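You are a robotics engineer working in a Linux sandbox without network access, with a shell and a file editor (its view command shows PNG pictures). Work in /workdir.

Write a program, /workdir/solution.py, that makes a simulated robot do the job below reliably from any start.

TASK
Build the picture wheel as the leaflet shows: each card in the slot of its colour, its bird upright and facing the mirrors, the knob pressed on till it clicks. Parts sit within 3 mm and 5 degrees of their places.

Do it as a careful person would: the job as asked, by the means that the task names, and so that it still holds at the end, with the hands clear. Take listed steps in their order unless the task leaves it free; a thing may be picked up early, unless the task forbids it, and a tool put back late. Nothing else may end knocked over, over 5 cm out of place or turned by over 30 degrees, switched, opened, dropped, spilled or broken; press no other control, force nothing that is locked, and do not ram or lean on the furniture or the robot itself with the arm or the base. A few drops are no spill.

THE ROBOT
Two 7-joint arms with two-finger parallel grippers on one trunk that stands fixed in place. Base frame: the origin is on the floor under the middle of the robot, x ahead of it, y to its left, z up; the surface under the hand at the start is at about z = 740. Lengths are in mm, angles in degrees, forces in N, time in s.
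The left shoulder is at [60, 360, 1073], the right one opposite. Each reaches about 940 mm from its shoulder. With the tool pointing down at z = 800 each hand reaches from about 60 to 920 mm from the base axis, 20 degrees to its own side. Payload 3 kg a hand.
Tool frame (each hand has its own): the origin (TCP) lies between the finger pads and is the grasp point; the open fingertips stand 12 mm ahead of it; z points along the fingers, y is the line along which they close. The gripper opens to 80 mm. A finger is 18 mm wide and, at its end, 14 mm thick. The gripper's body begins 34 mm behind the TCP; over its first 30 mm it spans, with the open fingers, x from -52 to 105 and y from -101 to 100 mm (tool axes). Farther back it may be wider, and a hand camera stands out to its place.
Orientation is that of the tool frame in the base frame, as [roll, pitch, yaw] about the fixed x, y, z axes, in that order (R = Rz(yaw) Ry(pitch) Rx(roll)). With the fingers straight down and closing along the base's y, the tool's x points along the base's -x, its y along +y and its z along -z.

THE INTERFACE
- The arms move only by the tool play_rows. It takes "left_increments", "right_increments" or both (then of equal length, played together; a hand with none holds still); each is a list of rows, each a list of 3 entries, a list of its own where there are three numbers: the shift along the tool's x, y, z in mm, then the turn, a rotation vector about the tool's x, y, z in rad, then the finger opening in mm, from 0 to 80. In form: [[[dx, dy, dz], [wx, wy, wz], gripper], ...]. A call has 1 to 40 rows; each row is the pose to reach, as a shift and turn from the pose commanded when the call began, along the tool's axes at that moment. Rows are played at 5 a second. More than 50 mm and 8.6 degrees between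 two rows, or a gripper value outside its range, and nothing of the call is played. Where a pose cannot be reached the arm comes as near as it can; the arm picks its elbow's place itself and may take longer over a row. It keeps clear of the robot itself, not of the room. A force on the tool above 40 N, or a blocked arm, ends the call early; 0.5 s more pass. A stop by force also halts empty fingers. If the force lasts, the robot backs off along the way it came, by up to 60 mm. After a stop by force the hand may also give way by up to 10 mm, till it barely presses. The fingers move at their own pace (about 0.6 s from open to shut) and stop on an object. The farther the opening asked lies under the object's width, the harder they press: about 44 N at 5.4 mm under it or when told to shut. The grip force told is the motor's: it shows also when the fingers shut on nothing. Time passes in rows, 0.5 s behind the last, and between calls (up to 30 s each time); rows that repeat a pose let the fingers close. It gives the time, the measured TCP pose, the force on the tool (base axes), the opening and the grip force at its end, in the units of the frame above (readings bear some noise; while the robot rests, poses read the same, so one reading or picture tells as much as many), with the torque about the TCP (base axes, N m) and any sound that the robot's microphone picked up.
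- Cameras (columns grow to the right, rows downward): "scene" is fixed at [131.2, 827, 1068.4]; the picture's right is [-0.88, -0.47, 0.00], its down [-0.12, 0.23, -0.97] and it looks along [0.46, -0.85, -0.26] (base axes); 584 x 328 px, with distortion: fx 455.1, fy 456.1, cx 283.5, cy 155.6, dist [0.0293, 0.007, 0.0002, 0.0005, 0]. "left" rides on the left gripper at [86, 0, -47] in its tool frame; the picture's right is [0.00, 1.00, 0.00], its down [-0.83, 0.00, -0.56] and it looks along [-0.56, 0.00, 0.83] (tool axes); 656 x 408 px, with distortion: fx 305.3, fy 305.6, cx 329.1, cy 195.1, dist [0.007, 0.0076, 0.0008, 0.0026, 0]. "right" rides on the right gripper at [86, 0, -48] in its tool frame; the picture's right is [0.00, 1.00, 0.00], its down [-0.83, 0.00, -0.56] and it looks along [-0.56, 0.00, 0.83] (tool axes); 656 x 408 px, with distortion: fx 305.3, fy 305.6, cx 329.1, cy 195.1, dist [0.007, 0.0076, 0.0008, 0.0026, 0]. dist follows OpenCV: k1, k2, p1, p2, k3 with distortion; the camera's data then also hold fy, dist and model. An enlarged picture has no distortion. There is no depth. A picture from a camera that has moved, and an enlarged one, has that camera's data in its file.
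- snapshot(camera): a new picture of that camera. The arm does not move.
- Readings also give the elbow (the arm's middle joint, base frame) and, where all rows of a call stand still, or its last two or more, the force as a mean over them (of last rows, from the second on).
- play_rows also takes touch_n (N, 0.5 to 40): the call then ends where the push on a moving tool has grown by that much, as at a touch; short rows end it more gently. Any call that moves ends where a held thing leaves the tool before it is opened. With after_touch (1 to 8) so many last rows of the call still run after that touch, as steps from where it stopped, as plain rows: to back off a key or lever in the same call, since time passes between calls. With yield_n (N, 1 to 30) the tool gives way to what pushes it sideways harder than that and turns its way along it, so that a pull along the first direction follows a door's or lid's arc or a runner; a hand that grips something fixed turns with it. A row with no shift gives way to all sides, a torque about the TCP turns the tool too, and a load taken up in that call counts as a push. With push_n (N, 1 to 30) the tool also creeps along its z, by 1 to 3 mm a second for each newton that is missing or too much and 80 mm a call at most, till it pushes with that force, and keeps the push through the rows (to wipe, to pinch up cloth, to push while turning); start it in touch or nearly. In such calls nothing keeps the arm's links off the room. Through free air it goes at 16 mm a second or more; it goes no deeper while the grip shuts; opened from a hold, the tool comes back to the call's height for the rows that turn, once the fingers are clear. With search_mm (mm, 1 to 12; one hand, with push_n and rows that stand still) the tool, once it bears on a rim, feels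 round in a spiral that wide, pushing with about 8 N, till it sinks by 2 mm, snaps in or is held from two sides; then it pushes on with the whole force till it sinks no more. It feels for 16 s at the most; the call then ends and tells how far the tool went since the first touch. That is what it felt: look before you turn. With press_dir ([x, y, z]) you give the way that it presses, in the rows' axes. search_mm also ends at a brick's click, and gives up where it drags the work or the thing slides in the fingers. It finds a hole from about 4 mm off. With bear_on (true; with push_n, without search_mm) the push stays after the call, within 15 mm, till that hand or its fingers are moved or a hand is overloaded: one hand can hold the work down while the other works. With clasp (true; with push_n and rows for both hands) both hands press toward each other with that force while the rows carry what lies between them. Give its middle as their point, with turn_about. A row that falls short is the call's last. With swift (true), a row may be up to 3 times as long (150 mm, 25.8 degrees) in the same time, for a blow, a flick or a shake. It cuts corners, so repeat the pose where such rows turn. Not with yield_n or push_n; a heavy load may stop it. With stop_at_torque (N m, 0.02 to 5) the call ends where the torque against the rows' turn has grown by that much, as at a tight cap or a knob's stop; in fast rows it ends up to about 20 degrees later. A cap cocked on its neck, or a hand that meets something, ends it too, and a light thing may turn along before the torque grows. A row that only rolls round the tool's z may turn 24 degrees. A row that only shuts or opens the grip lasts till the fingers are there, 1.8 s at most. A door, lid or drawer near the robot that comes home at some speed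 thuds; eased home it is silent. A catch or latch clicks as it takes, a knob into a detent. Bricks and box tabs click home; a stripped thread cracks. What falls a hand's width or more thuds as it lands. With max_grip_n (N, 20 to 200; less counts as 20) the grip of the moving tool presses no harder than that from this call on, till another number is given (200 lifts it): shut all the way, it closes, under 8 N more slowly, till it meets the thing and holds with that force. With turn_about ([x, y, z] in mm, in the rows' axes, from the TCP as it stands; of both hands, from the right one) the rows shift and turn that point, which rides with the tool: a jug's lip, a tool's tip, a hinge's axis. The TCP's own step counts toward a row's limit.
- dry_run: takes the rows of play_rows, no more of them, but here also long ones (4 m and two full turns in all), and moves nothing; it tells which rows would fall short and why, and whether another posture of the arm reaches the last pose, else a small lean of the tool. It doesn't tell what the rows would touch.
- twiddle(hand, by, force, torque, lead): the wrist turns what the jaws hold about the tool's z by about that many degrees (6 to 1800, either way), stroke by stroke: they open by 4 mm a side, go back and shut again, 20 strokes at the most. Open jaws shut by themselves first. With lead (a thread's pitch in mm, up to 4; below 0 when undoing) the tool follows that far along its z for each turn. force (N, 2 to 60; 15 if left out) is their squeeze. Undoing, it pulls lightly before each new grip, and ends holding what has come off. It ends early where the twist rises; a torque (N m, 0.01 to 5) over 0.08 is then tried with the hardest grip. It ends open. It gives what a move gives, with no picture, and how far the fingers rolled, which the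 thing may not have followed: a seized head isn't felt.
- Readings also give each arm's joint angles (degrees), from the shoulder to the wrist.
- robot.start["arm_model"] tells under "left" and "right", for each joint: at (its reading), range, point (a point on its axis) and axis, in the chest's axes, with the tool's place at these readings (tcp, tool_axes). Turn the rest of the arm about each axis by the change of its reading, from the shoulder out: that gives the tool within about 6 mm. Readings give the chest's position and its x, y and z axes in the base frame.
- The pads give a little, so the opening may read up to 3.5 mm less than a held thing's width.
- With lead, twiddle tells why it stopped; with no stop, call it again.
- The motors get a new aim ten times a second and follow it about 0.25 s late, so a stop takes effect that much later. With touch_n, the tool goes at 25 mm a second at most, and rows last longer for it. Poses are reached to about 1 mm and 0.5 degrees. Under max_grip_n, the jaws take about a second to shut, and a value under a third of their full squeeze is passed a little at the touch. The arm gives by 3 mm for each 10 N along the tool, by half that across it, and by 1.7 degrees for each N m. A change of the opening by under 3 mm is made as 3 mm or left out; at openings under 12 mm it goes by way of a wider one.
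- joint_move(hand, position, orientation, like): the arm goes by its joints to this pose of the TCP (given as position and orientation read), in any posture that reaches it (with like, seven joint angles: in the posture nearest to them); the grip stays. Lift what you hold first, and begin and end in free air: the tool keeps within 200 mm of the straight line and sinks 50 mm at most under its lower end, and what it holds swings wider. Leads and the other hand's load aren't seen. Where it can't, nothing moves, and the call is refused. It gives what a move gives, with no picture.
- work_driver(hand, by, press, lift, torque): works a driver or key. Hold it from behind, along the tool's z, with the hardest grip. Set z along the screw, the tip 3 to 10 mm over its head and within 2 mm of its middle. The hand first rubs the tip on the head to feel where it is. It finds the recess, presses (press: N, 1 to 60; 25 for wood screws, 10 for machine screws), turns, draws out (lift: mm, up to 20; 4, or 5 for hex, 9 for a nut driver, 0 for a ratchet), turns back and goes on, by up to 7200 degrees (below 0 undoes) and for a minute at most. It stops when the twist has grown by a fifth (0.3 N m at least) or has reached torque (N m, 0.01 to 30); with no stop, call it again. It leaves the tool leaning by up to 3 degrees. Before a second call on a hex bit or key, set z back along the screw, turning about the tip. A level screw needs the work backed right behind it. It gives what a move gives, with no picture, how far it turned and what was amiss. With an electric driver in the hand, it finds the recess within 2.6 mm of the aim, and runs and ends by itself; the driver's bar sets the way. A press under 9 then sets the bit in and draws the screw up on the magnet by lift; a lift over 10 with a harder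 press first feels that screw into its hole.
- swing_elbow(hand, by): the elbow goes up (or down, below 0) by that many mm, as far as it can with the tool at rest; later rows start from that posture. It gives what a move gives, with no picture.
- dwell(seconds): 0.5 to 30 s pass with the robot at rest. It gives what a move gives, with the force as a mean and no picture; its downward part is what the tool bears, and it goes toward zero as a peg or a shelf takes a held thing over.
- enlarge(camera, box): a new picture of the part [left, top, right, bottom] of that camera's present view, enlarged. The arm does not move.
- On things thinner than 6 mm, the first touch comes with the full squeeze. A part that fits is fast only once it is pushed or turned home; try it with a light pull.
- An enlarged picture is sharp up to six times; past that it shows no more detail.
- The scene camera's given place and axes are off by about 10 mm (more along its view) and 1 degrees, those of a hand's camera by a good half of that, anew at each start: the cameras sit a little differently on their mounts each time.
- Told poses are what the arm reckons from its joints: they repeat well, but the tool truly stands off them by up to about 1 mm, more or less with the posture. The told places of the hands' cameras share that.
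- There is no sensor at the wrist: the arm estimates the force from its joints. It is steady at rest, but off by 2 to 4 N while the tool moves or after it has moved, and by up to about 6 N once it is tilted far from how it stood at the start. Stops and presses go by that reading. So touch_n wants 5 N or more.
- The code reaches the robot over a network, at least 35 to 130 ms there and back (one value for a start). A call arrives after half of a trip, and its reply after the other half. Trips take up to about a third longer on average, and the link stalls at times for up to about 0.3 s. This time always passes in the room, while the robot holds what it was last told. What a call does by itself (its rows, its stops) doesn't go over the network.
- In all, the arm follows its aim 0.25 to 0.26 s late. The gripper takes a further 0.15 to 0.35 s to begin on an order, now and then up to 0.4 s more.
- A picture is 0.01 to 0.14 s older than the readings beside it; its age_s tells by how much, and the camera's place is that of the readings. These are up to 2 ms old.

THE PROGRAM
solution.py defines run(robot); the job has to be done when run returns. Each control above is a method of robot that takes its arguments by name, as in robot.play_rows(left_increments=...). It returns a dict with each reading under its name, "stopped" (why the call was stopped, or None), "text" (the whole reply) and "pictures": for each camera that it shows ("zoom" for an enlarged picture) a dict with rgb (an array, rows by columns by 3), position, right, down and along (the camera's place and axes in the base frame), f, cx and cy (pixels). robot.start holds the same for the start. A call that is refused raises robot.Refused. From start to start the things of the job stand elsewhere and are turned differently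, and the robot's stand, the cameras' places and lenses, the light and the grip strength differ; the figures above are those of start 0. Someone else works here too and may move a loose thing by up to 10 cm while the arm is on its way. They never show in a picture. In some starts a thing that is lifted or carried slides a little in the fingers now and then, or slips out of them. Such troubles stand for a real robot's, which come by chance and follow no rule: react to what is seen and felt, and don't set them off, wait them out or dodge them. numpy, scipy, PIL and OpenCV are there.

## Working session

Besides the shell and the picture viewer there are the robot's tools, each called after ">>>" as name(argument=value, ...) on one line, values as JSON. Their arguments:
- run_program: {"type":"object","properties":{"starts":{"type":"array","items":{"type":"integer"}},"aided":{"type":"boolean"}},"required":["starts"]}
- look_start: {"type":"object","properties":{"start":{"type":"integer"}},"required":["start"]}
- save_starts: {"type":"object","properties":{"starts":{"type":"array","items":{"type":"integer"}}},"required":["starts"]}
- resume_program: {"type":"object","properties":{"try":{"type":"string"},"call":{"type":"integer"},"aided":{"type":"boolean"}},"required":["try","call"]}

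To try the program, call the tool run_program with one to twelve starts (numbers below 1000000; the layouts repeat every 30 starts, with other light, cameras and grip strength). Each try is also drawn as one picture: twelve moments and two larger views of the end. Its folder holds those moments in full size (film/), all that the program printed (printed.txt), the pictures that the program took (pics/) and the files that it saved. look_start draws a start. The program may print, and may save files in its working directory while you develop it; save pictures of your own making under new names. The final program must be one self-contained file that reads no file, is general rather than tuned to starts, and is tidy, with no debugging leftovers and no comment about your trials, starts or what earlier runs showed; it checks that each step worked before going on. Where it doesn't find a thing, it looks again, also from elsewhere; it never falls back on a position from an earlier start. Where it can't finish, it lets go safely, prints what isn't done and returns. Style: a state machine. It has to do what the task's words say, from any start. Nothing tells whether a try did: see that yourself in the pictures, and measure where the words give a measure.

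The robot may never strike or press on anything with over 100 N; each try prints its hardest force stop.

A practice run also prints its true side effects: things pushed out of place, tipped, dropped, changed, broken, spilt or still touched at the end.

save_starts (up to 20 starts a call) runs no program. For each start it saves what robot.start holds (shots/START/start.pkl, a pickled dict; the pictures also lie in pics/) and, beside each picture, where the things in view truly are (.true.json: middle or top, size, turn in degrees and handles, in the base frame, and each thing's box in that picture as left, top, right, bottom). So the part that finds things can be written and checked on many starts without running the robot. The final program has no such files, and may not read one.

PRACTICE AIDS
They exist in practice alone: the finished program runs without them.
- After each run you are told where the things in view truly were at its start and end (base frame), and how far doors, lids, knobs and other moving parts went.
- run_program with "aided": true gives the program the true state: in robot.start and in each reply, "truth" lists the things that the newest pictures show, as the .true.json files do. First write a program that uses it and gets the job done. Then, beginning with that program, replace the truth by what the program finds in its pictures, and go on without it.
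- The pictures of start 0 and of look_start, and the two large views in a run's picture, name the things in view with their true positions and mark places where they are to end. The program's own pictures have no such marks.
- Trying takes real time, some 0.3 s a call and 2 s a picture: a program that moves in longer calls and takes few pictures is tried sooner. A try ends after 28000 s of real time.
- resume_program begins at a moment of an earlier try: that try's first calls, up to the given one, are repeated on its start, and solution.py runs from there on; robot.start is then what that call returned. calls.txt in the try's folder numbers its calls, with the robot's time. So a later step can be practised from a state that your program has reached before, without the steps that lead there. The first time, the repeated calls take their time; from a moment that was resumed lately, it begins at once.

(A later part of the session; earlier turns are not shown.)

```bash
cd /workdir && ls && wc -l src/*.py && cat src/a_head.py src/b_models.py && diff solution.py tmp/final_061.py && echo same
```

```text
dev
pics
runs
shots
solution.py
src
src_bak1
src_bak10
src_bak11
src_bak2
src_bak3
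src_bak4
src_bak5
src_bak6
src_bak7
src_bak8
src_bak9
start0
tmp
    97 src/a_head.py
    85 src/b_models.py
   124 src/c_parts.py
   259 src/d_fit.py
   176 src/e_find.py
   238 src/f_hand.py
   194 src/g_scene.py
   906 src/h_job.py
  2079 total
"""Builds the picture wheel: bearing, platter, mirror drum, eight bird cards and the knob.

Every part is found by its colour and then measured by fitting its outline to enlarged pictures of
the hand cameras, which calibrate themselves on the foot. The left hand threads on bearing and
platter, the right hand the rest, and whichever hand is free watches from the side; a part that lies
the wrong way round is passed from hand to hand. A state machine takes the leaflet's steps in order,
checks each in new pictures before it goes on, and looks for a part anew if it has moved or slipped.
Lengths are in mm and angles in degrees; a pose is a 4 x 4 matrix in the base frame.
"""
import functools
import itertools

import cv2
import numpy as np
from scipy.interpolate import RegularGridInterpolator
from scipy.spatial import ConvexHull
from scipy.spatial.transform import Rotation

# ---------------------------------------------------------------- geometry

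X, Y, Z = np.eye(3)


def first(items):
    return items[0]


def unit(v):
    return np.asarray(v, float) / max(np.linalg.norm(v), 1e-9)


def turn(axis, degrees):
    return Rotation.from_rotvec(unit(axis) * np.radians(degrees)).as_matrix()


def pose(place=(0, 0, 0), axes=np.eye(3)):
    matrix = np.eye(4)
    matrix[:3, :3], matrix[:3, 3] = axes, place
    return matrix


def inverse(matrix):
    return np.linalg.inv(matrix)


def carry(matrix, points):
    return np.asarray(points, float) @ matrix[:3, :3].T + matrix[:3, 3]


def shifted(matrix, by):
    return pose(matrix[:3, 3] + by, matrix[:3, :3])


def gap(a, b):
    """Distance between the origins of two poses."""
    return float(np.linalg.norm(a[:3, 3] - b[:3, 3]))


def twist(a, b):
    """Angle between the axes of two poses."""
    return float(np.degrees(Rotation.from_matrix(a[:3, :3].T @ b[:3, :3]).magnitude()))


def angle(a, b):
    return float(np.degrees(np.arccos(np.clip(unit(a) @ unit(b), -1, 1))))


def bearing_of(v):
    return float(np.degrees(np.arctan2(v[1], v[0])))


def toward(degrees):
    return turn(Z, degrees) @ X


def wrap(degrees, period=360.0):
    return (degrees + period / 2) % period - period / 2


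def align(a, b):
    """The smallest rotation that takes direction a to direction b."""
    axis = np.cross(a, b)
    if np.linalg.norm(axis) < 1e-9:
        axis = np.cross(a, X if abs(unit(a)[0]) < 0.9 else Y)
    return turn(axis, angle(a, b))


def tool_axes(yaw, pitch=0.0):
    """Fingers down with the camera facing yaw; a positive pitch swings the fingers that way."""
    return turn(Z, yaw) @ turn(Y, -pitch) @ np.diag([-1.0, 1.0, -1.0])


def yaw_of(tool):
    """The yaw that the tool has once it is swung upright the shortest way."""
    (x, y, z), across = tool[:3, 2], tool[:3, 1]
    return bearing_of(across[:2] + across[2] * np.array([x, y]) / max(1 - z, 1e-6)) - 90


# ---------------------------------------------------------------- what the parts look like

# For each colour of card, in the order of the slots: its hue, the spread of that, and the bounds of its strength.
HUES = {"red": (1, 11, 0.52, 2), "orange": (23, 10, 0.55, 2), "yellow": (47, 11, 0.55, 2), "green": (115, 28, 0.3, 2),
        "teal": (179, 22, 0.3, 2), "blue": (224, 20, 0.3, 2), "purple": (279, 22, 0.3, 2),
        "pink": (336, 22, 0.17, 0.76)}
WASHED_OUT = {"yellow": (60, 7, 0.27, 2)}  # the same under a strong light
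COLOURS = tuple(HUES)


def logs(rgb):
    return np.log(np.asarray(rgb, np.float32) + 8)


def hue_and_strength(rgb):
    rgb = np.asarray(rgb, np.float32)
    red, green, blue = rgb[..., 0], rgb[..., 1], rgb[..., 2]
    hue = cv2.cvtColor(rgb.reshape(-1, 1, 3), cv2.COLOR_RGB2HSV)[:, 0, 0].reshape(red.shape)
    high, low = np.maximum(np.maximum(red, green), blue), np.minimum(np.minimum(red, green), blue)
    return hue, (high - low) / (high + 12)


def cue(name, rgb):
    """A measure that is about 1 higher on the named kind of surface than round it."""
    if name in HUES:
        hue, strength = hue_and_strength(rgb)
        level = 0.0
        for middle, spread, weak, strong in (table[name] for table in (HUES, WASHED_OUT) if name in table):
            in_bounds = np.clip(np.minimum(strength - weak, strong - strength) / 0.18, 0, 1)
            level = np.maximum(level, in_bounds * np.clip(1.6 - np.abs(wrap(hue - middle)) / spread, 0, 1))
        return level
    if name.startswith("not "):
        return -cue(name[4:], rgb)
    if name == "vivid":
        return hue_and_strength(rgb)[1] * 4.0
    log = logs(rgb)
    red, green, blue = log[..., 0], log[..., 1], log[..., 2]
    if name == "dark":
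        return -(red + green + blue) * 0.8
    if name == "brass":
        return (green - blue) * 2.5
    return (red - green) * (3.5 if name == "wood" else 2.0)


class Shape:
    """A convex solid, or a one-sided flat patch, and the cue that marks its outline.

    With glancing, the outline counts only if the view does, or does not, glance along the +x side.
    """

    def __init__(self, points, mark=None, facing=None, glancing=None):
        self.points, self.mark, self.facing, self.glancing = np.asarray(points, float), mark, facing, glancing
        self.cloud = None
        self.planes = None if facing is not None else np.unique(ConvexHull(self.points).equations.round(5), axis=0)
        self.centre = self.points.mean(axis=0)
        self.radius = np.linalg.norm(self.points - self.centre, axis=1).max()

    def moved(self, to, marked=True):
        facing = None if self.facing is None else to[:3, :3] @ self.facing
        return Shape(carry(to, self.points), self.mark if marked else None, facing)


def ring(radius, z, sides=48):
    steps = (np.arange(sides) + 0.5) * 2 * np.pi / sides
    return np.column_stack([radius * np.cos(steps), radius * np.sin(steps), np.full(sides, z)])


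def lathe(*profile, sides=48):
    return np.vstack([ring(radius, z, sides) for radius, z in profile])


def octagon(*profile):
    return lathe(*[(half / np.cos(np.pi / 8), z) for half, z in profile], sides=8)


def box(xs, ys, zs):
    return np.array([(x, y, z) for x in xs for y in ys for z in zs], float)


def sphere(radius, count=300):
    z = 1 - (2 * np.arange(count) + 1) / count
    around = np.arange(count) * np.pi * (3 - np.sqrt(5))
    return radius * np.column_stack([np.sqrt(1 - z * z) * np.cos(around), np.sqrt(1 - z * z) * np.sin(around), z])

same
```

```bash
cd /workdir && cat src/d_fit.py src/e_find.py
```

```text
# ---------------------------------------------------------------- fitting outlines to pictures

EDGE_DOUBT = 0.0006  # blur and glare make an outline look wider or narrower by about this angle (rad)


class Mount:
    """Where a camera sits on its hand, and how that hand's readings lie in the common frame."""

    def __init__(self, picture, tcp):
        self.told = camera_axes(picture).T @ (np.asarray(picture["position"]) - tcp)
        self.reset()

    def reset(self):
        self.place, self.axes, self.offset = self.told, np.eye(3), np.zeros(3)


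def camera_axes(picture):
    left, _, right = np.linalg.svd(np.column_stack([picture[k] for k in ("right", "down", "along")]))
    return left @ right


class View:
    """An undistorted picture with its camera; hidden lists the bodies known to stand in the way."""

    def __init__(self, picture, tcp, mount, hidden=()):
        self.rgb = cv2.GaussianBlur(np.asarray(picture["rgb"], np.float32), (0, 0), 0.6)
        self.f, self.middle = picture["f"], np.array([picture["cx"], picture["cy"]])
        self.told, self.tcp, self.mount, self.hidden = camera_axes(picture), np.asarray(tcp, float), mount, list(hidden)
        self.size = np.array(self.rgb.shape[1::-1])
        self.error = np.zeros(6)

    @property
    def place(self):
        return self.tcp + self.mount.offset + self.told @ self.mount.place + self.error[:3]

    @property
    def axes(self):
        return Rotation.from_rotvec(self.error[3:]).as_matrix() @ self.told @ self.mount.axes

    def project(self, points):
        local = (np.asarray(points, float) - self.place) @ self.axes
        return self.middle + self.f * local[..., :2] / np.maximum(local[..., 2:], 1.0)

    def rays(self, pixels):
        flat = (np.asarray(pixels, float) - self.middle) / self.f
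        return np.concatenate([flat, np.ones_like(flat[..., :1])], -1) @ self.axes.T

    def on_level(self, pixels, z):
        rays = self.rays(pixels)
        return self.place + rays * (z - self.place[2]) / np.minimum(rays[..., 2:], -1e-3)

    def scale(self, point):
        """Pixels to the millimetre at a point."""
        return self.f / max((point - self.place) @ self.axes[:, 2], 20.0)

    def shows(self, pixels, margin=3):
        return np.all((pixels >= margin) & (pixels <= self.size - 1 - margin), axis=-1)

    def colours(self, pixels):
        grid = np.asarray(pixels, np.float32)
        rows = grid.reshape(grid.shape[0], -1, 2)
        found = cv2.remap(self.rgb, rows, None, cv2.INTER_LINEAR, borderMode=cv2.BORDER_REPLICATE)
        return found.reshape(grid.shape[:-1] + (3,))


class Body:
    """Shapes at a pose. slack says how far that may be off: mm along and degrees about its axes."""

    def __init__(self, shapes, at, slack=(0,) * 6):
        self.shapes, self.pose, self.slack = shapes, np.array(at, float), np.array(slack, float)
        self.quality, self.support = 0.0, 0

    @property
    def place(self):
        return self.pose[:3, 3]


def merit(body):
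    return body.quality ** 2 * body.support


def unhidden(eye, points, bodies, but=None):
    """Which points an eye sees past the solids of these bodies."""
    seen = np.ones(len(points), bool)
    lengths = np.linalg.norm(points - eye, axis=1)
    reach = 1 - 0.8 / lengths
    for body in bodies:
        back = inverse(body.pose)
        start = carry(back, eye)
        rays = carry(back, points) - start
        centres = np.array([shape.centre for shape in body.shapes]) - start
        misses = np.sum(centres ** 2, axis=1) - np.max((rays @ centres.T / lengths[:, None]) ** 2, axis=0, initial=0)
        for shape, miss in zip(body.shapes, misses):
            if shape is but or shape.planes is None or miss > shape.radius ** 2:
                continue
            rate = rays @ shape.planes[:, :3].T
            cut = -(shape.planes[:, :3] @ start + shape.planes[:, 3]) / np.where(np.abs(rate) < 1e-9, 1e-9, rate)
            enter = np.where(rate < -1e-9, cut, 0.0).max(axis=1)
            leave = np.where(rate >= -1e-9, cut, np.inf).min(axis=1)
            seen &= ~((enter < leave) & (enter < reach))
    return seen


def outline(view, body, others):
    """Samples of a body's visible outline: for each shape its points, pixels and outward normals."""
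    eye, found = view.place, []
    glancing = 79 < angle(body.pose[:3, 0], eye - body.place) < 90
    for shape in body.shapes:
        if shape.mark is None or shape.glancing == (not glancing):
            continue
        points = carry(body.pose, shape.points)
        if ((points - eye) @ view.axes[:, 2]).min() < 15:
            continue
        if shape.facing is not None and angle(body.pose[:3, :3] @ shape.facing, eye - points[0]) > 80:
            continue
        pixels = view.project(points)
        starts = cv2.convexHull(pixels.astype(np.float32), returnPoints=False)[:, 0]
        ends = np.roll(starts, -1)
        sides = pixels[ends] - pixels[starts]
        lengths = np.linalg.norm(sides, axis=1) + 1e-9
        count = int(np.clip(lengths.sum() / 5, 20, 120))
        cuts = np.maximum(np.round(lengths / lengths.sum() * count), lengths > 2.5).astype(int)
        if cuts.sum() < 16:
            cuts = np.maximum(cuts, 1)
        side = np.repeat(np.arange(len(starts)), cuts)
        share = np.concatenate([(np.arange(n) + 0.5) / n for n in cuts if n])[:, None]
        samples = points[starts[side]] * (1 - share) + points[ends[side]] * share
        normals = sides[side][:, ::-1] * (1, -1) / lengths[side, None]
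        spots = view.project(samples)
        normals *= np.sign(np.sum(normals * (spots - pixels.mean(axis=0)), axis=1))[:, None]
        keep = view.shows(spots)
        keep[keep] = unhidden(eye, samples[keep], [body] + others + view.hidden, but=shape)
        if keep.any():
            found.append((shape, samples[keep], spots[keep], normals[keep]))
    return found


def edge_profiles(view, mark, spots, normals, reach):
    """Along each normal, from -reach to reach: how well the colours on both sides fit, and the slope."""
    steps = np.arange(-reach - 5, reach + 6)
    grid = spots[:, None] + normals[:, None] * steps[None, :, None]
    aside = 1.3 * normals[:, None, ::-1] * (1, -1)
    colours = (view.colours(grid) + view.colours(grid + aside) + view.colours(grid - aside)) / 3
    if mark == "any":
        contrast = 4 * np.linalg.norm(logs(colours[:, 2:-6]) - logs(colours[:, 6:-2]), axis=2)
    else:
        level = cue(mark, colours)
        contrast = level[:, 2:-6] - level[:, 6:-2]
        if mark.endswith(COLOURS):  # glare from a bright ground washes out the colour next to the edge
            contrast = np.maximum(contrast, 0.7 * (level[:, :-8] - level[:, 8:]))
    slope = np.linalg.norm(colours[:, 3:-5] - colours[:, 5:-3], axis=2)
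    return np.clip(contrast, 0, 1) * view.shows(grid[:, 4:-4], 1), slope


def best_shift(view, samples, reach):
    """The shift in the picture, up to reach pixels, that lays an outline best on its edges."""
    levels = []
    for shape, _, spots, normals in samples:
        contrast, slope = edge_profiles(view, shape.mark, spots, normals, reach)
        levels.append(contrast * slope / (slope + 6))
    level = np.vstack(levels).astype(np.float32)
    normals = np.vstack([s[3] for s in samples])
    width = 2 * max(1, reach // 16) + 1
    level = cv2.blur(cv2.dilate(level, np.ones((1, width), np.uint8)), (width, 1))
    steps = np.linspace(-reach, reach, min(2 * reach + 1, 41))
    shifts = np.array([(u, v) for u in steps for v in steps if u * u + v * v <= reach * reach])
    index = np.round(normals @ shifts.T).astype(int) + reach + 1
    score = np.take_along_axis(level, index, axis=1).mean(axis=0)
    return shifts[np.argmax(score - 0.03 * np.sum(shifts ** 2, axis=1) / reach ** 2)]


def match_edges(view, samples, window, shift=(0, 0)):
    """For each sample the distance to the best edge within the window, and that edge's worth."""
    offsets, worths = [], []
    for shape, _, spots, normals in samples:
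        lead = normals @ np.asarray(shift, float)
        contrast, slope = edge_profiles(view, shape.mark, spots + normals * lead[:, None], normals, window)
        before, here, after = slope[:, :-2], slope[:, 1:-1], slope[:, 2:]
        worth = contrast[:, 1:-1] * here / (here + 6) * ((here >= before) & (here > after))
        steps = np.arange(-window, window + 1)
        best = np.argmax(worth * np.exp(-0.8 * (steps / window) ** 2), axis=1)
        rows = np.arange(len(best))
        bend = (2 * here - before - after)[rows, best]
        fine = np.clip(0.5 * (after - before)[rows, best] / np.maximum(bend, 1e-3), -0.5, 0.5)
        offsets.append(lead + steps[best] + fine)
        worths.append(worth[rows, best])
    return np.concatenate(offsets), np.concatenate(worths)


def fit(views, bodies, reach=5.0, among=(), loose=0.15, calibrate=None, rounds=6):
    """Moves the bodies, within their slack, till their outlines lie on the edges in all views.

    reach is how far to search at first (mm), among what else may hide them, loose how far each view's
    place may be off (one number, or one for each view). With calibrate, that mount is adjusted too.
    Each body gets its quality, the share of its outline that lies on an edge, and its support, the
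    number of such samples.
    """
    for view in views:
        view.error = np.zeros(6)
    degree = np.radians(1)
    spread = [body.slack * ((1,) * 3 + (degree,) * 3) for body in bodies]
    spread += [np.repeat((each, 0.04 * degree), 3) for each in np.broadcast_to(loose, len(views))]
    spread += [np.repeat((8.0, 1.2 * degree), 3) * (calibrate is not None)]
    moves = 6 * len(spread)
    spread += [[EDGE_DOUBT * view.f for view in views]] * len(bodies)
    spread = np.concatenate(spread) + 1e-7
    total = np.zeros(len(spread))
    for step in range(rounds + 1):
        jacobians, offsets, weights, bounds = [], [], [], []
        for b, body in enumerate(bodies):
            hits = counted = 0
            for v, view in enumerate(views):
                samples = outline(view, body, [other for other in (*bodies, *among) if other is not body])
                if not samples:
                    continue
                scale = view.scale(body.place)
                window = int(max(3, round(np.clip(0.5 * reach * scale, 4, 14) * 0.6 ** step)))
                shift = best_shift(view, samples, int(np.clip(reach * scale, 4, 90))) if step == 0 else (0, 0)
                offset, worth = match_edges(view, samples, window, shift)
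                bias = np.clip(np.median(offset), -1.5 * EDGE_DOUBT * view.f, 1.5 * EDGE_DOUBT * view.f)
                hits += np.sum((worth > 0.15) & (np.abs(offset - bias) < max(1.3, 0.2 * scale)))
                counted += len(offset)
                points, spots, normals = (np.vstack([s[k] for s in samples]) for k in (1, 2, 3))
                depth = (points - view.place) @ view.axes[:, 2]
                outward = np.sum(normals * (spots - view.middle), axis=1)
                pull = np.column_stack([view.f * normals, -outward]) @ view.axes.T / depth[:, None]
                swing = np.cross(points - view.place, pull)
                jacobian = np.zeros((len(points), len(spread)))
                jacobian[:, 6 * b:6 * b + 3] = pull @ body.pose[:3, :3]
                jacobian[:, 6 * b + 3:6 * b + 6] = np.cross(points - body.place, pull) @ body.pose[:3, :3]
                column = 6 * (len(bodies) + v)
                jacobian[:, column:column + 6] = -np.hstack([pull, swing])
                jacobian[:, moves - 6:moves] = -np.hstack([pull @ view.told, swing @ view.axes])
                jacobian[:, moves + b * len(views) + v] = 1
                jacobians.append(jacobian)
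                offsets.append(offset)
                weights.append(np.where(worth > 0.1, worth, 0) * min(1.0, 80 / len(offset)) * 2)
                bounds.append(np.full(len(offset), max(0.7, 0.25 * window, 0.08 * scale)))
            body.quality, body.support = hits / max(counted, 12), int(hits)
        if step == rounds or not jacobians:
            return bodies[0]
        jacobian = np.vstack(jacobians) * spread
        offset, weight, bound = np.concatenate(offsets), np.concatenate(weights), np.concatenate(bounds)
        robust = np.ones(len(offset)) if step == 0 else 1 / (1 + (offset / (3 * bound)) ** 2)
        for _ in range(5):
            weighted = jacobian.T * (weight * robust)
            change = np.linalg.solve(weighted @ jacobian + np.eye(len(spread)), weighted @ offset - total)
            robust = 1 / (1 + ((offset - jacobian @ change) / (2 * bound)) ** 2) ** 2
        total[:moves] += change[:moves]
        change = (change * spread)[:moves].reshape(-1, 6)
        for body, move in zip(bodies, change):
            body.pose = body.pose @ pose(move[:3], Rotation.from_rotvec(move[3:]).as_matrix())
        for view, move in zip(views, change[len(bodies):]):
            view.error += move
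        if calibrate is not None:
            calibrate.place = calibrate.place + change[-1, :3]
            calibrate.axes = calibrate.axes @ Rotation.from_rotvec(change[-1, 3:]).as_matrix()


# ---------------------------------------------------------------- finding things in one picture

WORKSPACE = ((230.0, 1050.0), (-620.0, 620.0))
LEAFLET_WIDTH = 420.0
GOOD = 0.5


def stain(name, rgb):
    """How much each pixel, from 0 to 1, has the colour of the named thing."""
    if name in COLOURS:
        return cue(name, rgb)
    log = logs(rgb)
    warm, blue, light = log[..., 0] - log[..., 1], log[..., 2] - log[..., 1], rgb.max(axis=-1)
    table = (warm < 0.02) & (warm > -0.42) & (blue < 0.1) & (blue > -0.42) & (light < 240)
    usual, tint = (np.median(light[table]), np.median(blue[table])) if table.mean() > 0.03 else (120.0, -0.14)
    brass = (blue < -0.8) & (warm > 0.15) & (warm < 0.75)
    paper = (np.abs(warm - 0.04) < 0.1) & (np.abs(blue - tint - 0.09) < 0.11) & (light > 1.2 * usual)
    if name == "table":
        found = table & ~paper
    elif name == "paper":
        found = paper
    elif name == "foot":
        found = (warm > 0.3) & (warm < 0.85) & (blue > -0.85) & (blue < -0.15) & (light < 1.6 * usual)
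    elif name == "bearing":
        found = brass
    elif name == "knob":
        found = (warm > 0.8) & (blue > -0.6) & (blue < 0.15)
    else:
        found = (light < 1.15 * usual) & (warm > -0.02) & (warm < 0.4) & (blue > -0.28) & (blue < 0.3)
        found |= brass & (name == "drum")
    return found.astype(np.float32)


def from_above(view, picture, z, cell):
    """A one-channel picture laid onto a level: the map, where it is known, and its cells' places."""
    xs, ys = (np.arange(low, high, cell) for low, high in WORKSPACE)
    places = np.stack([*np.meshgrid(xs, ys, indexing="ij"), np.full((len(xs), len(ys)), z)], axis=-1)
    pixels = view.project(places).astype(np.float32)
    known = view.shows(pixels, 0) & ((places - view.place) @ view.axes[:, 2] > 20)
    return cv2.remap(picture, pixels, None, cv2.INTER_LINEAR) * known, known, places


def covered(view, bodies):
    """Marks the pixels that these bodies take up."""
    mask = np.zeros(view.rgb.shape[:2], np.uint8)
    for body in bodies:
        for shape in body.shapes:
            pixels = np.clip(view.project(carry(body.pose, shape.points)), -2e4, 2e4)
            cv2.fillConvexPoly(mask, cv2.convexHull(pixels.round().astype(np.int32)), 1)
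    return cv2.dilate(mask, np.ones((5, 5), np.uint8)) > 0


def bare_table(view, table, ignored=()):
    """A grid of places on the table, and a function that tells how far it is bare round any place."""
    bare, _, places = from_above(view, np.maximum(stain("table", view.rgb), covered(view, ignored)), table, 3.0)
    space = 3.0 * cv2.distanceTransform((cv2.blur(bare, (3, 3)) > 0.7).astype(np.uint8), cv2.DIST_L2, 5)
    lookup = RegularGridInterpolator((places[:, 0, 0], places[0, :, 1]), space, bounds_error=False, fill_value=0.0)
    return places, lambda points: lookup(points[..., :2])


def without_specks(mask, size):
    return cv2.morphologyEx(mask, cv2.MORPH_OPEN, np.ones((size, size), np.uint8))


def disc_filter(radius):
    steps = np.arange(-int(radius) - 1, int(radius) + 2)
    kernel = (np.hypot(*np.meshgrid(steps, steps)) <= radius).astype(np.float32)
    return kernel / kernel.sum()


def spots_of(view, name, z, radius, count, where):
    """Places on a level where a round patch of the thing's colour stands out in the marked pixels, the best first."""
    cell = max(1.5, radius / 12)
    picture = stain(name, view.rgb) * where
    if name in COLOURS:
        picture = cv2.GaussianBlur(picture, (0, 0), 1.5)
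    laid, _, places = from_above(view, picture, z, cell)
    inner, outer = (cv2.filter2D(laid, -1, disc_filter(radius * k / cell)) for k in (1, 1.4))
    score = inner - (1.96 * outer - inner) / 0.96
    found = []
    while len(found) < count and score.max() > (0.012 if name in COLOURS else 0.15):
        row, column = np.unravel_index(np.argmax(score), score.shape)
        found.append(places[row, column])
        cv2.circle(score, (int(column), int(row)), int(1.3 * radius / cell), 0.0, -1)
    return found


def red_first(views, platter, hidden):
    """Turns a platter's pose by eighths till its slots have their colours; tells how well they do."""
    rim = box((-5.5, 5.5), np.linspace(-20, 20, 6), (SLOT_DEPTH,))
    votes, seen = np.zeros((8, 8)), np.zeros(8)
    for view in views:
        for k, slot in enumerate(SLOTS):
            points = carry(platter.pose @ slot, rim)
            points = points[view.shows(view.project(points)) & unhidden(view.place, points, hidden + view.hidden)]
            if len(points):
                rgb = view.colours(view.project(points))
                votes[k] += [cue(colour, rgb).sum() for colour in COLOURS]
                seen[k] += len(points)
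    scores = [np.trace(np.roll(votes, -k, axis=0)) for k in range(8)]
    platter.pose = platter.pose @ pose(axes=turn(Z, -45 * int(np.argmax(scores))))
    return max(scores) / max(seen.sum(), 12)


def find_leaflet(views, table):
    """A wedge that holds the standing leaflet, from the near edge of its paper; None if unseen."""
    points = []
    for view in views:
        fingers_seen = cv2.dilate(np.uint8(covered(view, view.hidden)), np.ones((15, 15), np.uint8))
        paper = without_specks(stain("paper", view.rgb) * (1 - fingers_seen), 3)
        laid, _, places = from_above(view, paper, table, 3.0)
        green = from_above(view, stain("table", view.rgb), table, 3.0)[0]
        before = cv2.blur(green, (1, 5), anchor=(0, 4))
        edge = (np.roll(laid, -2, axis=0) > 0.5) & (before > 0.7)
        edge[-2:] = False
        points.append(places[edge])
    points = np.vstack(points)[:, :2]
    best, most = None, 40
    for heading in np.arange(-40, 40.1, 1.0):
        depth = points @ toward(heading)[:2]
        counts, bounds = np.histogram(depth, np.arange(300, 1100, 4.0))
        counts = np.convolve(counts, np.ones(2), "valid")
        if counts.max() > most:
            best, most = (heading, bounds[np.argmax(counts) + 1]), counts.max()
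    if best is None:
        return None
    local = points @ turn(Z, best[0])[:2, :2]
    along = np.sort(local[np.abs(local[:, 0] - best[1]) < 6, 1])
    counts = np.searchsorted(along, along + LEAFLET_WIDTH + 8) - np.arange(len(along))
    low, high = np.percentile(along[np.argmax(counts):][:counts.max()], (1, 99))
    spare = max(10.0, LEAFLET_WIDTH - (high - low))
    ends = (low - spare, high + spare)
    wedge = np.vstack([box((0, 200), ends, (0,)), box((170, 200), ends, (268,))])
    return Body([Shape(wedge)], pose(toward(best[0]) * best[1] + Z * table, turn(Z, best[0])))


def clutter(view, tool, inner, outer, table):
    """The share of the fingers' sweep that lies on sharp edges (pegs, holders) or on a board too high for them."""
    side = [(x, sign * y, 12.0) for sign in (1, -1)
            for x in np.linspace(-10.5, 10.5, 15) for y in np.arange(inner, outer, 1.2)]
    points = carry(tool, side)
    pixels = np.vstack([view.project(points * (1, 1, 0) + Z * (table + z)) for z in (BOARD, 2 * BOARD)])
    step = max(1.5, 0.5 * view.scale(tool[:3, 3]))
    around = logs(view.colours(pixels[:, None] + np.array([(1, 0), (-1, 0), (0, 1), (0, -1)]) * step))
    slope = np.hypot(*(np.abs(around[:, k] - around[:, k + 1]).max(axis=1) for k in (0, 2)))
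    board = (stain("table", view.colours(pixels)) == 0) & (points[:, 2].min() < table + BOARD + 0.7)
    return float(np.mean((slope > 0.2) | board))


def find_hole(view, centre):
    """The direction in which the knob's hole opens and how plainly it shows in this view."""
    eye = unit(view.place - centre)
    ways = sphere(1.0, 900)
    ways = ways[ways @ eye > np.cos(np.radians(66))]
    for spacing in (None, 2.5, 1.0):
        if spacing is not None:
            steps = np.radians(spacing) * np.arange(-3, 4)
            ways = box(steps, steps, (1,)) @ align(Z, best).T
            ways /= np.linalg.norm(ways, axis=1, keepdims=True)
        across = np.cross(ways, unit(np.cross(eye, (0.3, 0.5, 0.8))))
        across /= np.linalg.norm(across, axis=1, keepdims=True)
        frames = np.stack([across, np.cross(ways, across), ways], axis=1)
        levels = []
        for radius, height in ((1.4, 10.0), (2.7, 10.0), (5.6, 10.6)):
            points = centre + ring(radius, height, 16) @ frames
            seen = unhidden(view.place, points.reshape(-1, 3), view.hidden).reshape(-1, 16)
            seen &= (points - centre) @ eye > 2
            levels.append(np.where(seen, logs(view.colours(view.project(points)))[..., 0], np.nan))
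        step = np.minimum(levels[2] - np.fmax(levels[0], levels[1]), 1.0)
        usable = np.isfinite(step).sum(axis=1) >= 11
        ranked = np.sort(np.where(np.isfinite(step), step, 0.3), axis=1)
        score = np.where(usable, 0.6 * ranked[:, :6].mean(axis=1) + 0.4 * ranked.mean(axis=1), -1)
        best = ways[np.argmax(score)]
    return best, float(score.max())
```

```bash
cd /workdir && cat src/f_hand.py src/g_scene.py
```

```text
# ---------------------------------------------------------------- moving a hand

WRIST, APPROACH = 150.0, 35.0


class Trouble(Exception):
    """A step did not go as it should."""


class Hand:
    """One arm with its gripper and camera. All hands share one list, whose item is the last reading."""

    def __init__(self, robot, name, readings):
        self.robot, self.name, self.readings = robot, name, readings
        self.side = 1 if name == "left" else -1
        self.shoulder = np.add(robot.start["chest position"], robot.start["arm_model"][name]["point"][0])
        picture = robot.start["pictures"][name]
        self.mount = Mount(picture, np.array(self.read("position")))
        self.lens = self.tool[:3, :3].T @ camera_axes(picture)
        self.f, self.middle = picture["f"], np.array([picture["cx"], picture["cy"]])
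        self.size = np.array(picture["rgb"].shape[1::-1])
        self.opening = 80.0
        self.part, self.hold, self.hold_width = None, None, 0.0
        self.clicked = self.stuck = False

    def read(self, key):
        return self.readings[0][f"{self.name}_{key}"]

    @property
    def tool(self):
        axes = Rotation.from_euler("xyz", self.read("orientation"), degrees=True).as_matrix()
        return pose(self.read("position") + self.mount.offset, axes)

    @property
    def width(self):
        return self.read("grip_width")

    @property
    def eye(self):
        """The camera's pose in the tool frame."""
        return pose(self.lens @ self.mount.place, self.lens @ self.mount.axes)

    @property
    def load(self):
        """The pose of the part in the fingers."""
        return self.tool @ self.hold

    def shapes(self):
        """Gripper and load, in the tool frame."""
        held = [shape.moved(self.hold, False) for shape in MODELS[self.part]] if self.part else []
        return fingers(max(self.width, self.opening)) + PALM + held

    def body(self):
        return Body(fingers(self.width) + PALM, self.tool)

    def heading(self, at):
        return bearing_of(at[:3, 3] - self.shoulder)

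    def roll(self, at):
        """How far a pose turns the last joint from the middle of its range."""
        return wrap(yaw_of(at) - self.heading(at) + 45 * self.side)

    def swing(self, start, end):
        """The change of yaw between two poses, the way round that the wrist allows."""
        return self.roll(end) - self.roll(start) + self.heading(end) - self.heading(start)

    def strain(self, at):
        """By how many millimetres and degrees a pose lies outside what the arm does with ease."""
        arm = carry(at, -Z * 207) - self.shoulder
        arm -= 88 * unit(arm - at[:3, 2] * (arm @ at[:3, 2]))
        length = np.linalg.norm(arm)
        dip = 12 + np.degrees(np.arccos(np.clip((length ** 2 + 393 ** 2 - 327 ** 2) / (2 * length * 393), -1, 1)))
        bent_back = 90 - angle(at[:3, 2], turn(np.cross(Z, arm), dip - 90) @ arm)
        return max(0, 240 - length, length - 706) + max(0, abs(self.roll(at)) - WRIST) + max(0, bent_back - 27)

    def note(self, reply):
        """Takes in the readings after a move; tells why that stopped, if it did."""
        self.readings[0] = reply
        self.clicked |= any(sound in str(reply.get("heard")) for sound in ("snap", "click"))
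        empty = self.width < 0.5 * self.hold_width or "left the tool" in str(reply["stopped"])
        if self.part and self.opening == 0 and empty:
            part, self.part = self.part, None
            raise Trouble(f"the {part} slipped out of the fingers")
        return reply["stopped"]

    def play(self, rows, **options):
        try:
            return self.note(self.robot.play_rows(**{f"{self.name}_increments": rows}, **options))
        except self.robot.Refused as refusal:
            raise Trouble(f"a move was refused: {refusal}") from refusal

    def between(self, start, end, shares):
        """Poses on the way from start to end."""
        swing = self.swing(start, end)
        rest = Rotation.from_matrix(start[:3, :3].T @ turn(Z, -swing) @ end[:3, :3]).as_rotvec()
        return [pose(start[:3, 3] + share * (end[:3, 3] - start[:3, 3]),
                     turn(Z, share * swing) @ start[:3, :3] @ Rotation.from_rotvec(share * rest).as_matrix())
                for share in shares]

    def midway(self, start, end):
        """A pose halfway. A wrist that swings and tilts far at once may flip over, so it then does each in turn."""
        halfway = self.between(start, end, [0.5])[0]
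        if abs(lean(start) - lean(end)) < 45:
            return halfway
        return pose(halfway[:3, 3], tool_axes(yaw_of(max(start, end, key=lean))))

    def move(self, *targets, step=40.0, rest=0, **options):
        """Goes through the poses in straight lines, step mm a row and gently down; tells why it stopped, if it did."""
        path, last = [], self.tool
        for target in targets:
            swing = self.swing(last, target)
            bend = twist(pose(axes=turn(Z, swing)) @ last, target)
            drop = (last - target)[2, 3] * (target is targets[-1])
            count = int(np.ceil(max(gap(last, target) / step, drop / 15.0, (abs(swing) + bend) / 8.0, 1e-3)))
            path += self.between(last, target, np.arange(1, count + 1) / count)
            last = target
        path += [last] * rest
        origin = self.tool
        while path:
            rows = []
            while path and len(rows) < 40 and (not rows or abs(self.swing(origin, path[0])) < 150):
                last = path.pop(0)
                change = inverse(origin) @ last
                rotation = Rotation.from_matrix(change[:3, :3]).as_rotvec()
                rows.append([change[:3, 3].tolist(), rotation.tolist(), self.opening])
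            stopped = self.play(rows, **options)
            if stopped:
                return stopped
            origin = last
        return None

    def reach(self, *targets, within=5.0):
        """Like move, through free air: the last pose has to be reached."""
        for _ in range(2):
            stopped = self.move(*targets)
            if gap(self.tool, targets[-1]) < within and twist(self.tool, targets[-1]) < 0.6 * within:
                return
            if stopped:
                break
            targets = targets[-1:]
        self.stuck = not stopped
        raise Trouble(f"the {self.name} hand did not get where it should")

    def elbow_astray(self):
        joints = self.read("joint angles")
        return self.stuck or abs(joints[2]) > (70 if self.part else 30) or abs(joints[4]) > 115 or joints[5] < -25

    def axes_at(self, joints):
        """The tool's axes at these joint angles."""
        model = self.robot.start["arm_model"][self.name]
        turns = [turn(axis, joint - at) for axis, at, joint in zip(model["axis"], model["at"], joints)]
        return np.linalg.multi_dot(turns + [np.transpose(model["tool_axes"])])

    def move_joints(self, at, like):
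        """Goes to a pose in the posture nearest to these joint angles; tells whether there was a way."""
        orientation = Rotation.from_matrix(at[:3, :3]).as_euler("xyz", degrees=True)
        try:
            self.note(self.robot.joint_move(hand=self.name, position=(at[:3, 3] - self.mount.offset).tolist(),
                                            orientation=orientation.tolist(), like=list(map(float, like))))
        except self.robot.Refused:
            return False
        return True

    def raise_elbow(self, at):
        """Goes to a pose in the arm's plain posture, from which it creeps away as it works; in stages if need be."""
        plain = [-self.side * self.heading(at), 20, 0, 120, 0, 50, self.side * self.roll(at) - 45]
        self.stuck = False
        if not self.move_joints(at, plain):
            for like in np.linspace(self.read("joint angles"), plain, 5)[1:-1]:
                self.move_joints(pose(at[:3, 3], self.axes_at(like)), like)
            self.move_joints(at, plain)

    def settle(self, target, within=0.45):
        """Takes out most of what is left between the tool and a pose."""
        for _ in range(4):
            if gap(self.tool, target) < within and twist(self.tool, target) < 0.5:
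                return
            far = gap(self.tool, target) > 2 or twist(self.tool, target) > 2
            self.move(self.between(self.tool, target, [1.0 if far else 0.7])[0], step=12)

    def lower(self, target, touch=8.0, step=4.0):
        """Goes slowly to a pose till something is met; tells how far short of the pose that left it."""
        way = unit((target - self.tool)[:3, 3])
        for _ in range(2):
            before = np.array(self.read("wrist_force"))
            stopped = self.move(target, step=step, touch_n=touch)
            left = (target - self.tool)[:3, 3] @ way
            if not stopped or left < 1.5 or np.linalg.norm(self.read("wrist_force") - before) > 0.5 * touch:
                break
        return left

    def stay(self, rows, **options):
        self.play([[[0.0] * 3, [0.0] * 3, self.opening]] * rows, **options)

    def feel_in(self, force):
        """Feels round for the hole that the load bears on, and pushes it down till it sinks no more."""
        self.stay(2, push_n=force, search_mm=3, press_dir=(self.tool[:3, :3].T @ -Z).tolist())

    def grip(self, opening, force=None):
        self.opening = float(opening)
        self.stay(2, **({"max_grip_n": force} if force else {}))

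    def release(self, opening):
        self.part = None
        self.grip(min(opening, 80.0))

    def let_go(self, back=APPROACH):
        self.release(self.width + 13)
        self.move(self.tool @ pose(-Z * back), step=12)

    def vantage(self, point, distance, yaw, pitch):
        """The tool's pose from which the camera looks straight at a point."""
        axes = tool_axes(yaw, pitch)
        return pose(point - axes @ (self.eye[:3, 3] + distance * self.eye[:3, 2]), axes)

    def look(self, point=None, radius=None, hidden=()):
        """A picture that holds a ball of this radius round a point, or else the whole view."""
        half, middle = self.size / 2, self.size / 2
        if point is not None:
            local = carry(inverse(self.tool @ self.eye), point)
            if local[2] > 20:
                slant = np.linalg.norm(local) / local[2]
                half = half * np.clip(radius * slant * self.f / local[2] / half[1], 1 / 6, 1)
                middle = np.clip(self.middle + self.f * local[:2] / local[2], half, self.size - half)
        return self.crop(middle - half, middle + half, hidden)

    def scan(self, closely, hidden):
        """The whole view and then, if asked, its four quarters."""
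        yield self.look(hidden=hidden)
        for corner in itertools.product((0, 0.45), repeat=2) if closely else ():
            yield self.crop(self.size * corner, self.size * np.add(corner, 0.55), hidden)

    def crop(self, low, high, hidden):
        corners = np.round(np.concatenate([low, high])).astype(int).tolist()
        picture = self.robot.enlarge(camera=self.name, box=corners)["pictures"]["zoom"]
        return View(picture, self.read("position"), self.mount, [Body(fingers(self.width), self.tool), *hidden])


# ---------------------------------------------------------------- what is known of the table

# For each kind of thing: the height and the radius of its patch of colour, seen from above.
PATCH = {"foot": (8, 58), "platter": (14, 58), "drum": (56, 32), "bearing": (12, 14), "knob": (15, 12),
         **dict.fromkeys(COLOURS, (40, 24))}
FALLEN = (15, 15, 15, 12, 12, 12)
UNDER_PLATTER = Shape(lathe((RIM, SEAT["platter"] - 12), (RIM, SEAT["platter"] + DISC)))


class Scene:
    """The poses last measured, and what has been built so far. The foot's yaw is the platter's."""

    def __init__(self):
        self.table, self.corners, self.leaflet = 740.0, np.zeros((0, 2)), None
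        self.at, self.holders, self.built = {}, {}, []
        self.wheel_shapes = list(MODELS["foot"])

    @staticmethod
    def on_foot(name):
        """A part's place in the frame of the foot."""
        if name in COLOURS:
            return pose(Z * SEAT["platter"]) @ SLOTS[COLOURS.index(name)]
        return pose(Z * SEAT[name])

    def seat(self, name):
        return self.at["foot"] @ self.on_foot(name)

    def set_built(self, names):
        self.built = list(names)
        self.wheel_shapes = MODELS["foot"] + [
            shape.moved(self.on_foot(name), marked=name == "platter" or shape.mark == "brass")
            for name in self.built for shape in MODELS[name]]

    def wheel(self, slack=0.0):
        """The foot with all that is built on it."""
        at = pose((*self.at["foot"][:2, 3], self.table), turn(Z, bearing_of(self.at["foot"][:3, 0])))
        return Body(self.wheel_shapes, at, (slack, slack, slack / 3, 0.15, 0.15, 2 * slack * ("platter" in self.built)))

    def shapes(self, name):
        return self.wheel_shapes if name == "foot" else MODELS[name] + [HOLDER] * (name in COLOURS)

    def bodies(self, but=None):
        found = [Body(self.shapes(name), at) for name, at in self.at.items() if name != but and name not in self.built]
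        return found + [self.leaflet] * (self.leaflet is not None)

    def obstacles(self, but=None):
        bodies = self.bodies(but) + [Body([HOLDER], at) for name, at in self.holders.items() if name != but]
        return np.vstack([cloud(body.shapes, body.pose) for body in bodies] + [np.zeros((1, 3))])

    def over_table(self, view):
        """Adds what a view shows of the table to its known corners, and marks the pixels that look onto it."""
        green, _, places = from_above(view, stain("table", view.rgb), self.table, 5.0)
        points = np.vstack([self.corners, places[without_specks(np.uint8(green > 0.9), 7) > 0, :2]])
        pixels = np.stack(np.meshgrid(*map(np.arange, view.size)), axis=-1)
        if len(points) < 3:
            return np.ones(pixels.shape[:2], bool)
        hull = ConvexHull(points)
        self.corners = points[hull.vertices]
        outside = view.on_level(pixels, self.table)[..., :2] @ hull.equations[:, :2].T + hull.equations[:, 2]
        return outside.max(axis=-1) < 3

    def lies(self, name, spot):
        """The ways in which a thing may lie near a spot, as bodies to be fitted."""
        if name == "foot":
            height, slack = 0, (12, 12, 3, 0.1, 0.1, 8)
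            ways = [turn(Z, yaw) for yaw in ((0, 15, 30) if "platter" in self.built else (0,))]
        elif name == "knob":
            height, slack, ways = 16, (12, 12, 6, 0, 0, 0), [np.eye(3)]
        elif name == "bearing":
            height, slack = 11, (12, 12, 6, 15, 15, 0)
            ways = [np.eye(3)] + [turn(toward(heading), 35) for heading in range(0, 360, 60)]
            ways += [turn(toward(heading), 90) for heading in range(0, 180, 30)]
        elif name in COLOURS:
            height, slack, ways = BOARD, (15, 15, 0.7, 1, 2, 12), [turn(Z, yaw) for yaw in (172, 188)]
        else:
            tilt = 7 if name == "drum" else 2
            height, slack, ways = 5, (12, 12, 4, tilt, tilt, 10), [turn(Z, yaw) for yaw in (0, 11, 22, 34)]
        return [Body(self.shapes(name), pose((*spot[:2], self.table + height), axes), slack) for axes in ways]

    @staticmethod
    def turned(name, at):
        """The ways round in which a card or the drum may lie at about this pose."""
        ways = CARD_WAYS if name in COLOURS else [pose(), pose(Z * 50, turn(X, 180))]
        return [Body(MODELS[name], at @ way, FALLEN) for way in ways]

    def falls(self, name, centre):
        """The ways in which a card or the drum may have fallen, with its centre at a point."""
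        if name == "drum":
            ways = [turn(Z, yaw) @ turn(Y, 90) for yaw in range(0, 360, 20)]
            ways += [turn(Z, yaw) @ turn(Y, 180) for yaw in (0, 15, 30)]
        else:
            ways = [turn(Z, yaw) @ turn(Y, tilt) for yaw in range(0, 360, 20)
                    for tilt in (-90, -55, 55, 90) if tilt < 90 or yaw < 180]
            ways += [turn(Z, yaw) @ turn(X, spin) for yaw in range(0, 180, 20) for spin in (0, 90)]
        return [Body(MODELS[name], pose(centre, axes) @ pose(-Z * 26), FALLEN) for axes in ways]

    def recognise(self, views, name, bodies, reach, loose=0.15):
        """The best fit of any of these bodies to the views."""
        among = self.bodies(but=name)
        best = max((fit(views, [body], reach, among, loose, rounds=4) for body in bodies), key=merit)
        fit(views, [best], max(1.5, 4 * np.max(loose)), among, np.maximum(loose, 0.4), rounds=4)
        if name == "platter" or (name == "foot" and "platter" in self.built):
            lift = self.on_foot("platter") if name == "foot" else pose()
            platter = Body(MODELS["platter"], best.pose @ lift)
            best.quality *= red_first(views, platter, among + [best]) > 0.3
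            best.pose = platter.pose @ inverse(lift)
        return best

    def recognise_loose(self, views, name, bodies, reach):
        """Like recognise, but a fit that rests on few edges, or sinks into the table or the wheel, is worth nothing."""
        body = self.recognise(views, name, bodies, reach)
        depth = self.table - lowest(body.shapes, body.pose)
        if name in COLOURS:
            in_slot = gap(body.pose, self.seat(name)) < 12
            solid = [shape for shape in self.wheel_shapes if not (in_slot and shape.mark == "vivid")]
            solid += [UNDER_PLATTER] * ("platter" in self.built)
            depth = max(depth, -clearance(solid, self.at["foot"], cloud(body.shapes, body.pose)))
        body.quality *= body.support > 20 * len(views) and depth < (2.9 if self.built and len(views) > 1 else 12)
        return body

    def identify(self, views, name, rough, reach):
        """The thing near a rough pose, as it usually stands or else as it may have fallen."""
        usual = self.lies(name, rough[:3, 3])
        may_fall = name in COLOURS + ("drum",)
        if not may_fall or angle(rough[:3, 2], Z) < 20:
            usual.append(Body(usual[0].shapes, rough, usual[0].slack))
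        body = self.recognise_loose(views, name, usual, reach)
        if may_fall and body.quality < 0.7:
            ways = self.falls(name, carry(rough, Z * 26)) + self.turned(name, rough)
            fallen = self.recognise_loose(views, name, ways, 1.5 * reach)
            fallen = self.recognise_loose(views, name, self.turned(name, fallen.pose), reach)
            usual = [each for height in (0, 26, 52) for each in self.lies(name, carry(fallen.pose, Z * height))]
            body = max(body, self.recognise_loose(views, name, usual, reach), key=lambda each: each.quality)
            body = fallen if fallen.quality > body.quality + 0.1 else body
        return body

    def sightings(self, view, name, fallen=False):
        """What may be the thing in a wide view, the likeliest first."""
        kind = "platter" if name == "foot" and "platter" in self.built else name
        height, radius = PATCH[kind]
        level = self.table + height + (SEAT["platter"] if kind != name else 0)
        if name in COLOURS and "platter" in self.built:
            alike = [Body([Shape(SLOT_BLOCK)], self.seat(name))] + [self.leaflet] * (self.leaflet is not None)
        else:
            alike = [body for body in self.bodies(but=name) if HOLDER not in body.shapes]
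        found = []
        for spot in spots_of(view, kind, level, radius, 4, self.over_table(view) & ~covered(view, alike)):
            found.append(self.recognise([view], name, self.lies(name, spot), 16))
            if fallen and found[-1].quality < 0.7 and name in COLOURS + ("drum",):
                on_wheel = np.linalg.norm((spot - self.at["foot"][:3, 3])[:2]) < 100
                for rest in (36,) if name == "drum" else (6, 65)[:1 + on_wheel]:
                    centre = view.on_level(view.project(spot), self.table + rest)
                    found.append(self.recognise_loose([view], name, self.falls(name, centre), 20))
        return sorted((body for body in found if body.quality > 0.3), key=lambda body: -body.quality)

    def seated_fit(self, views, name):
        """The part as the views show it, in its place on the wheel or caught a little above it."""
        built = self.built
        self.set_built([each for each in built if each != name])
        among = self.bodies(but="foot") + [Body(MODELS[name], self.seat(name))]
        wheel = fit(views, [self.wheel(1.5)], 4, among, loose=0.6)
        if wheel.quality > GOOD:
            self.at["foot"] = wheel.pose
        seat = self.seat(name)
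        if name in COLOURS:
            home = [Body(MODELS[name], seat @ pose(axes=turn(Y, by)), (0.4, 0.8, 0.5, 1, 2, 1)) for by in (0, -5, 5)]
            high = [Body(MODELS[name], shifted(seat, Z * up), (1.5, 2, 2, 4, 3, 3)) for up in (4, 9)]
        else:
            turns = [turn(Z, yaw) for yaw in {"platter": (0, 15, 30), "drum": (0, 15, 30)}.get(name, (0,))]
            tilt, spin = (0, 0) if name == "knob" else (1.5, 6)
            home = [Body(MODELS[name], seat @ pose(axes=each), (0.7, 0.7, 2, tilt, tilt, spin)) for each in turns]
            high = [Body(MODELS[name], seat @ pose(Z * up, each), (1.5, 1.5, 5, 2 * tilt, 2 * tilt, spin))
                    for up in {"knob": (5, 10), "drum": (11, 22, 50)}.get(name, (15, 30, 45, 60, 75)) for each in turns]
        part = self.recognise(views, name, home, 3)
        if part.quality < 0.7:
            other = self.recognise(views, name, high, 6)
            part = other if other.quality > part.quality + 0.08 else part
        self.set_built(built)
        return part

    def off_rim(self, name):
        """How far a card that lies flat on the table stays outside the platter's rim; infinite for any other."""
        points = cloud(MODELS[name], self.at[name]) - self.at["foot"][:3, 3]
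        return np.linalg.norm(points[:, :2], axis=1).min() - RIM if points[:, 2].max() < 2 * BOARD else np.inf

    def is_threaded(self, name, at):
        """Whether bearing or platter has passed the spindle's shoulder."""
        return name in ("bearing", "platter") and at[2, 3] - UNDERSIDE.get(name, 0) < self.table + TIP_HEIGHT - 14

    def is_seated(self, name, part):
        off = carry(inverse(self.seat(name)), part.place)
        upright = name == "knob" or angle(part.pose[:3, 2], Z) < (8 if name in COLOURS else 4)
        return part.quality > GOOD and upright and np.hypot(*off[:2]) < 2.5 and off[2] < 2.2
```

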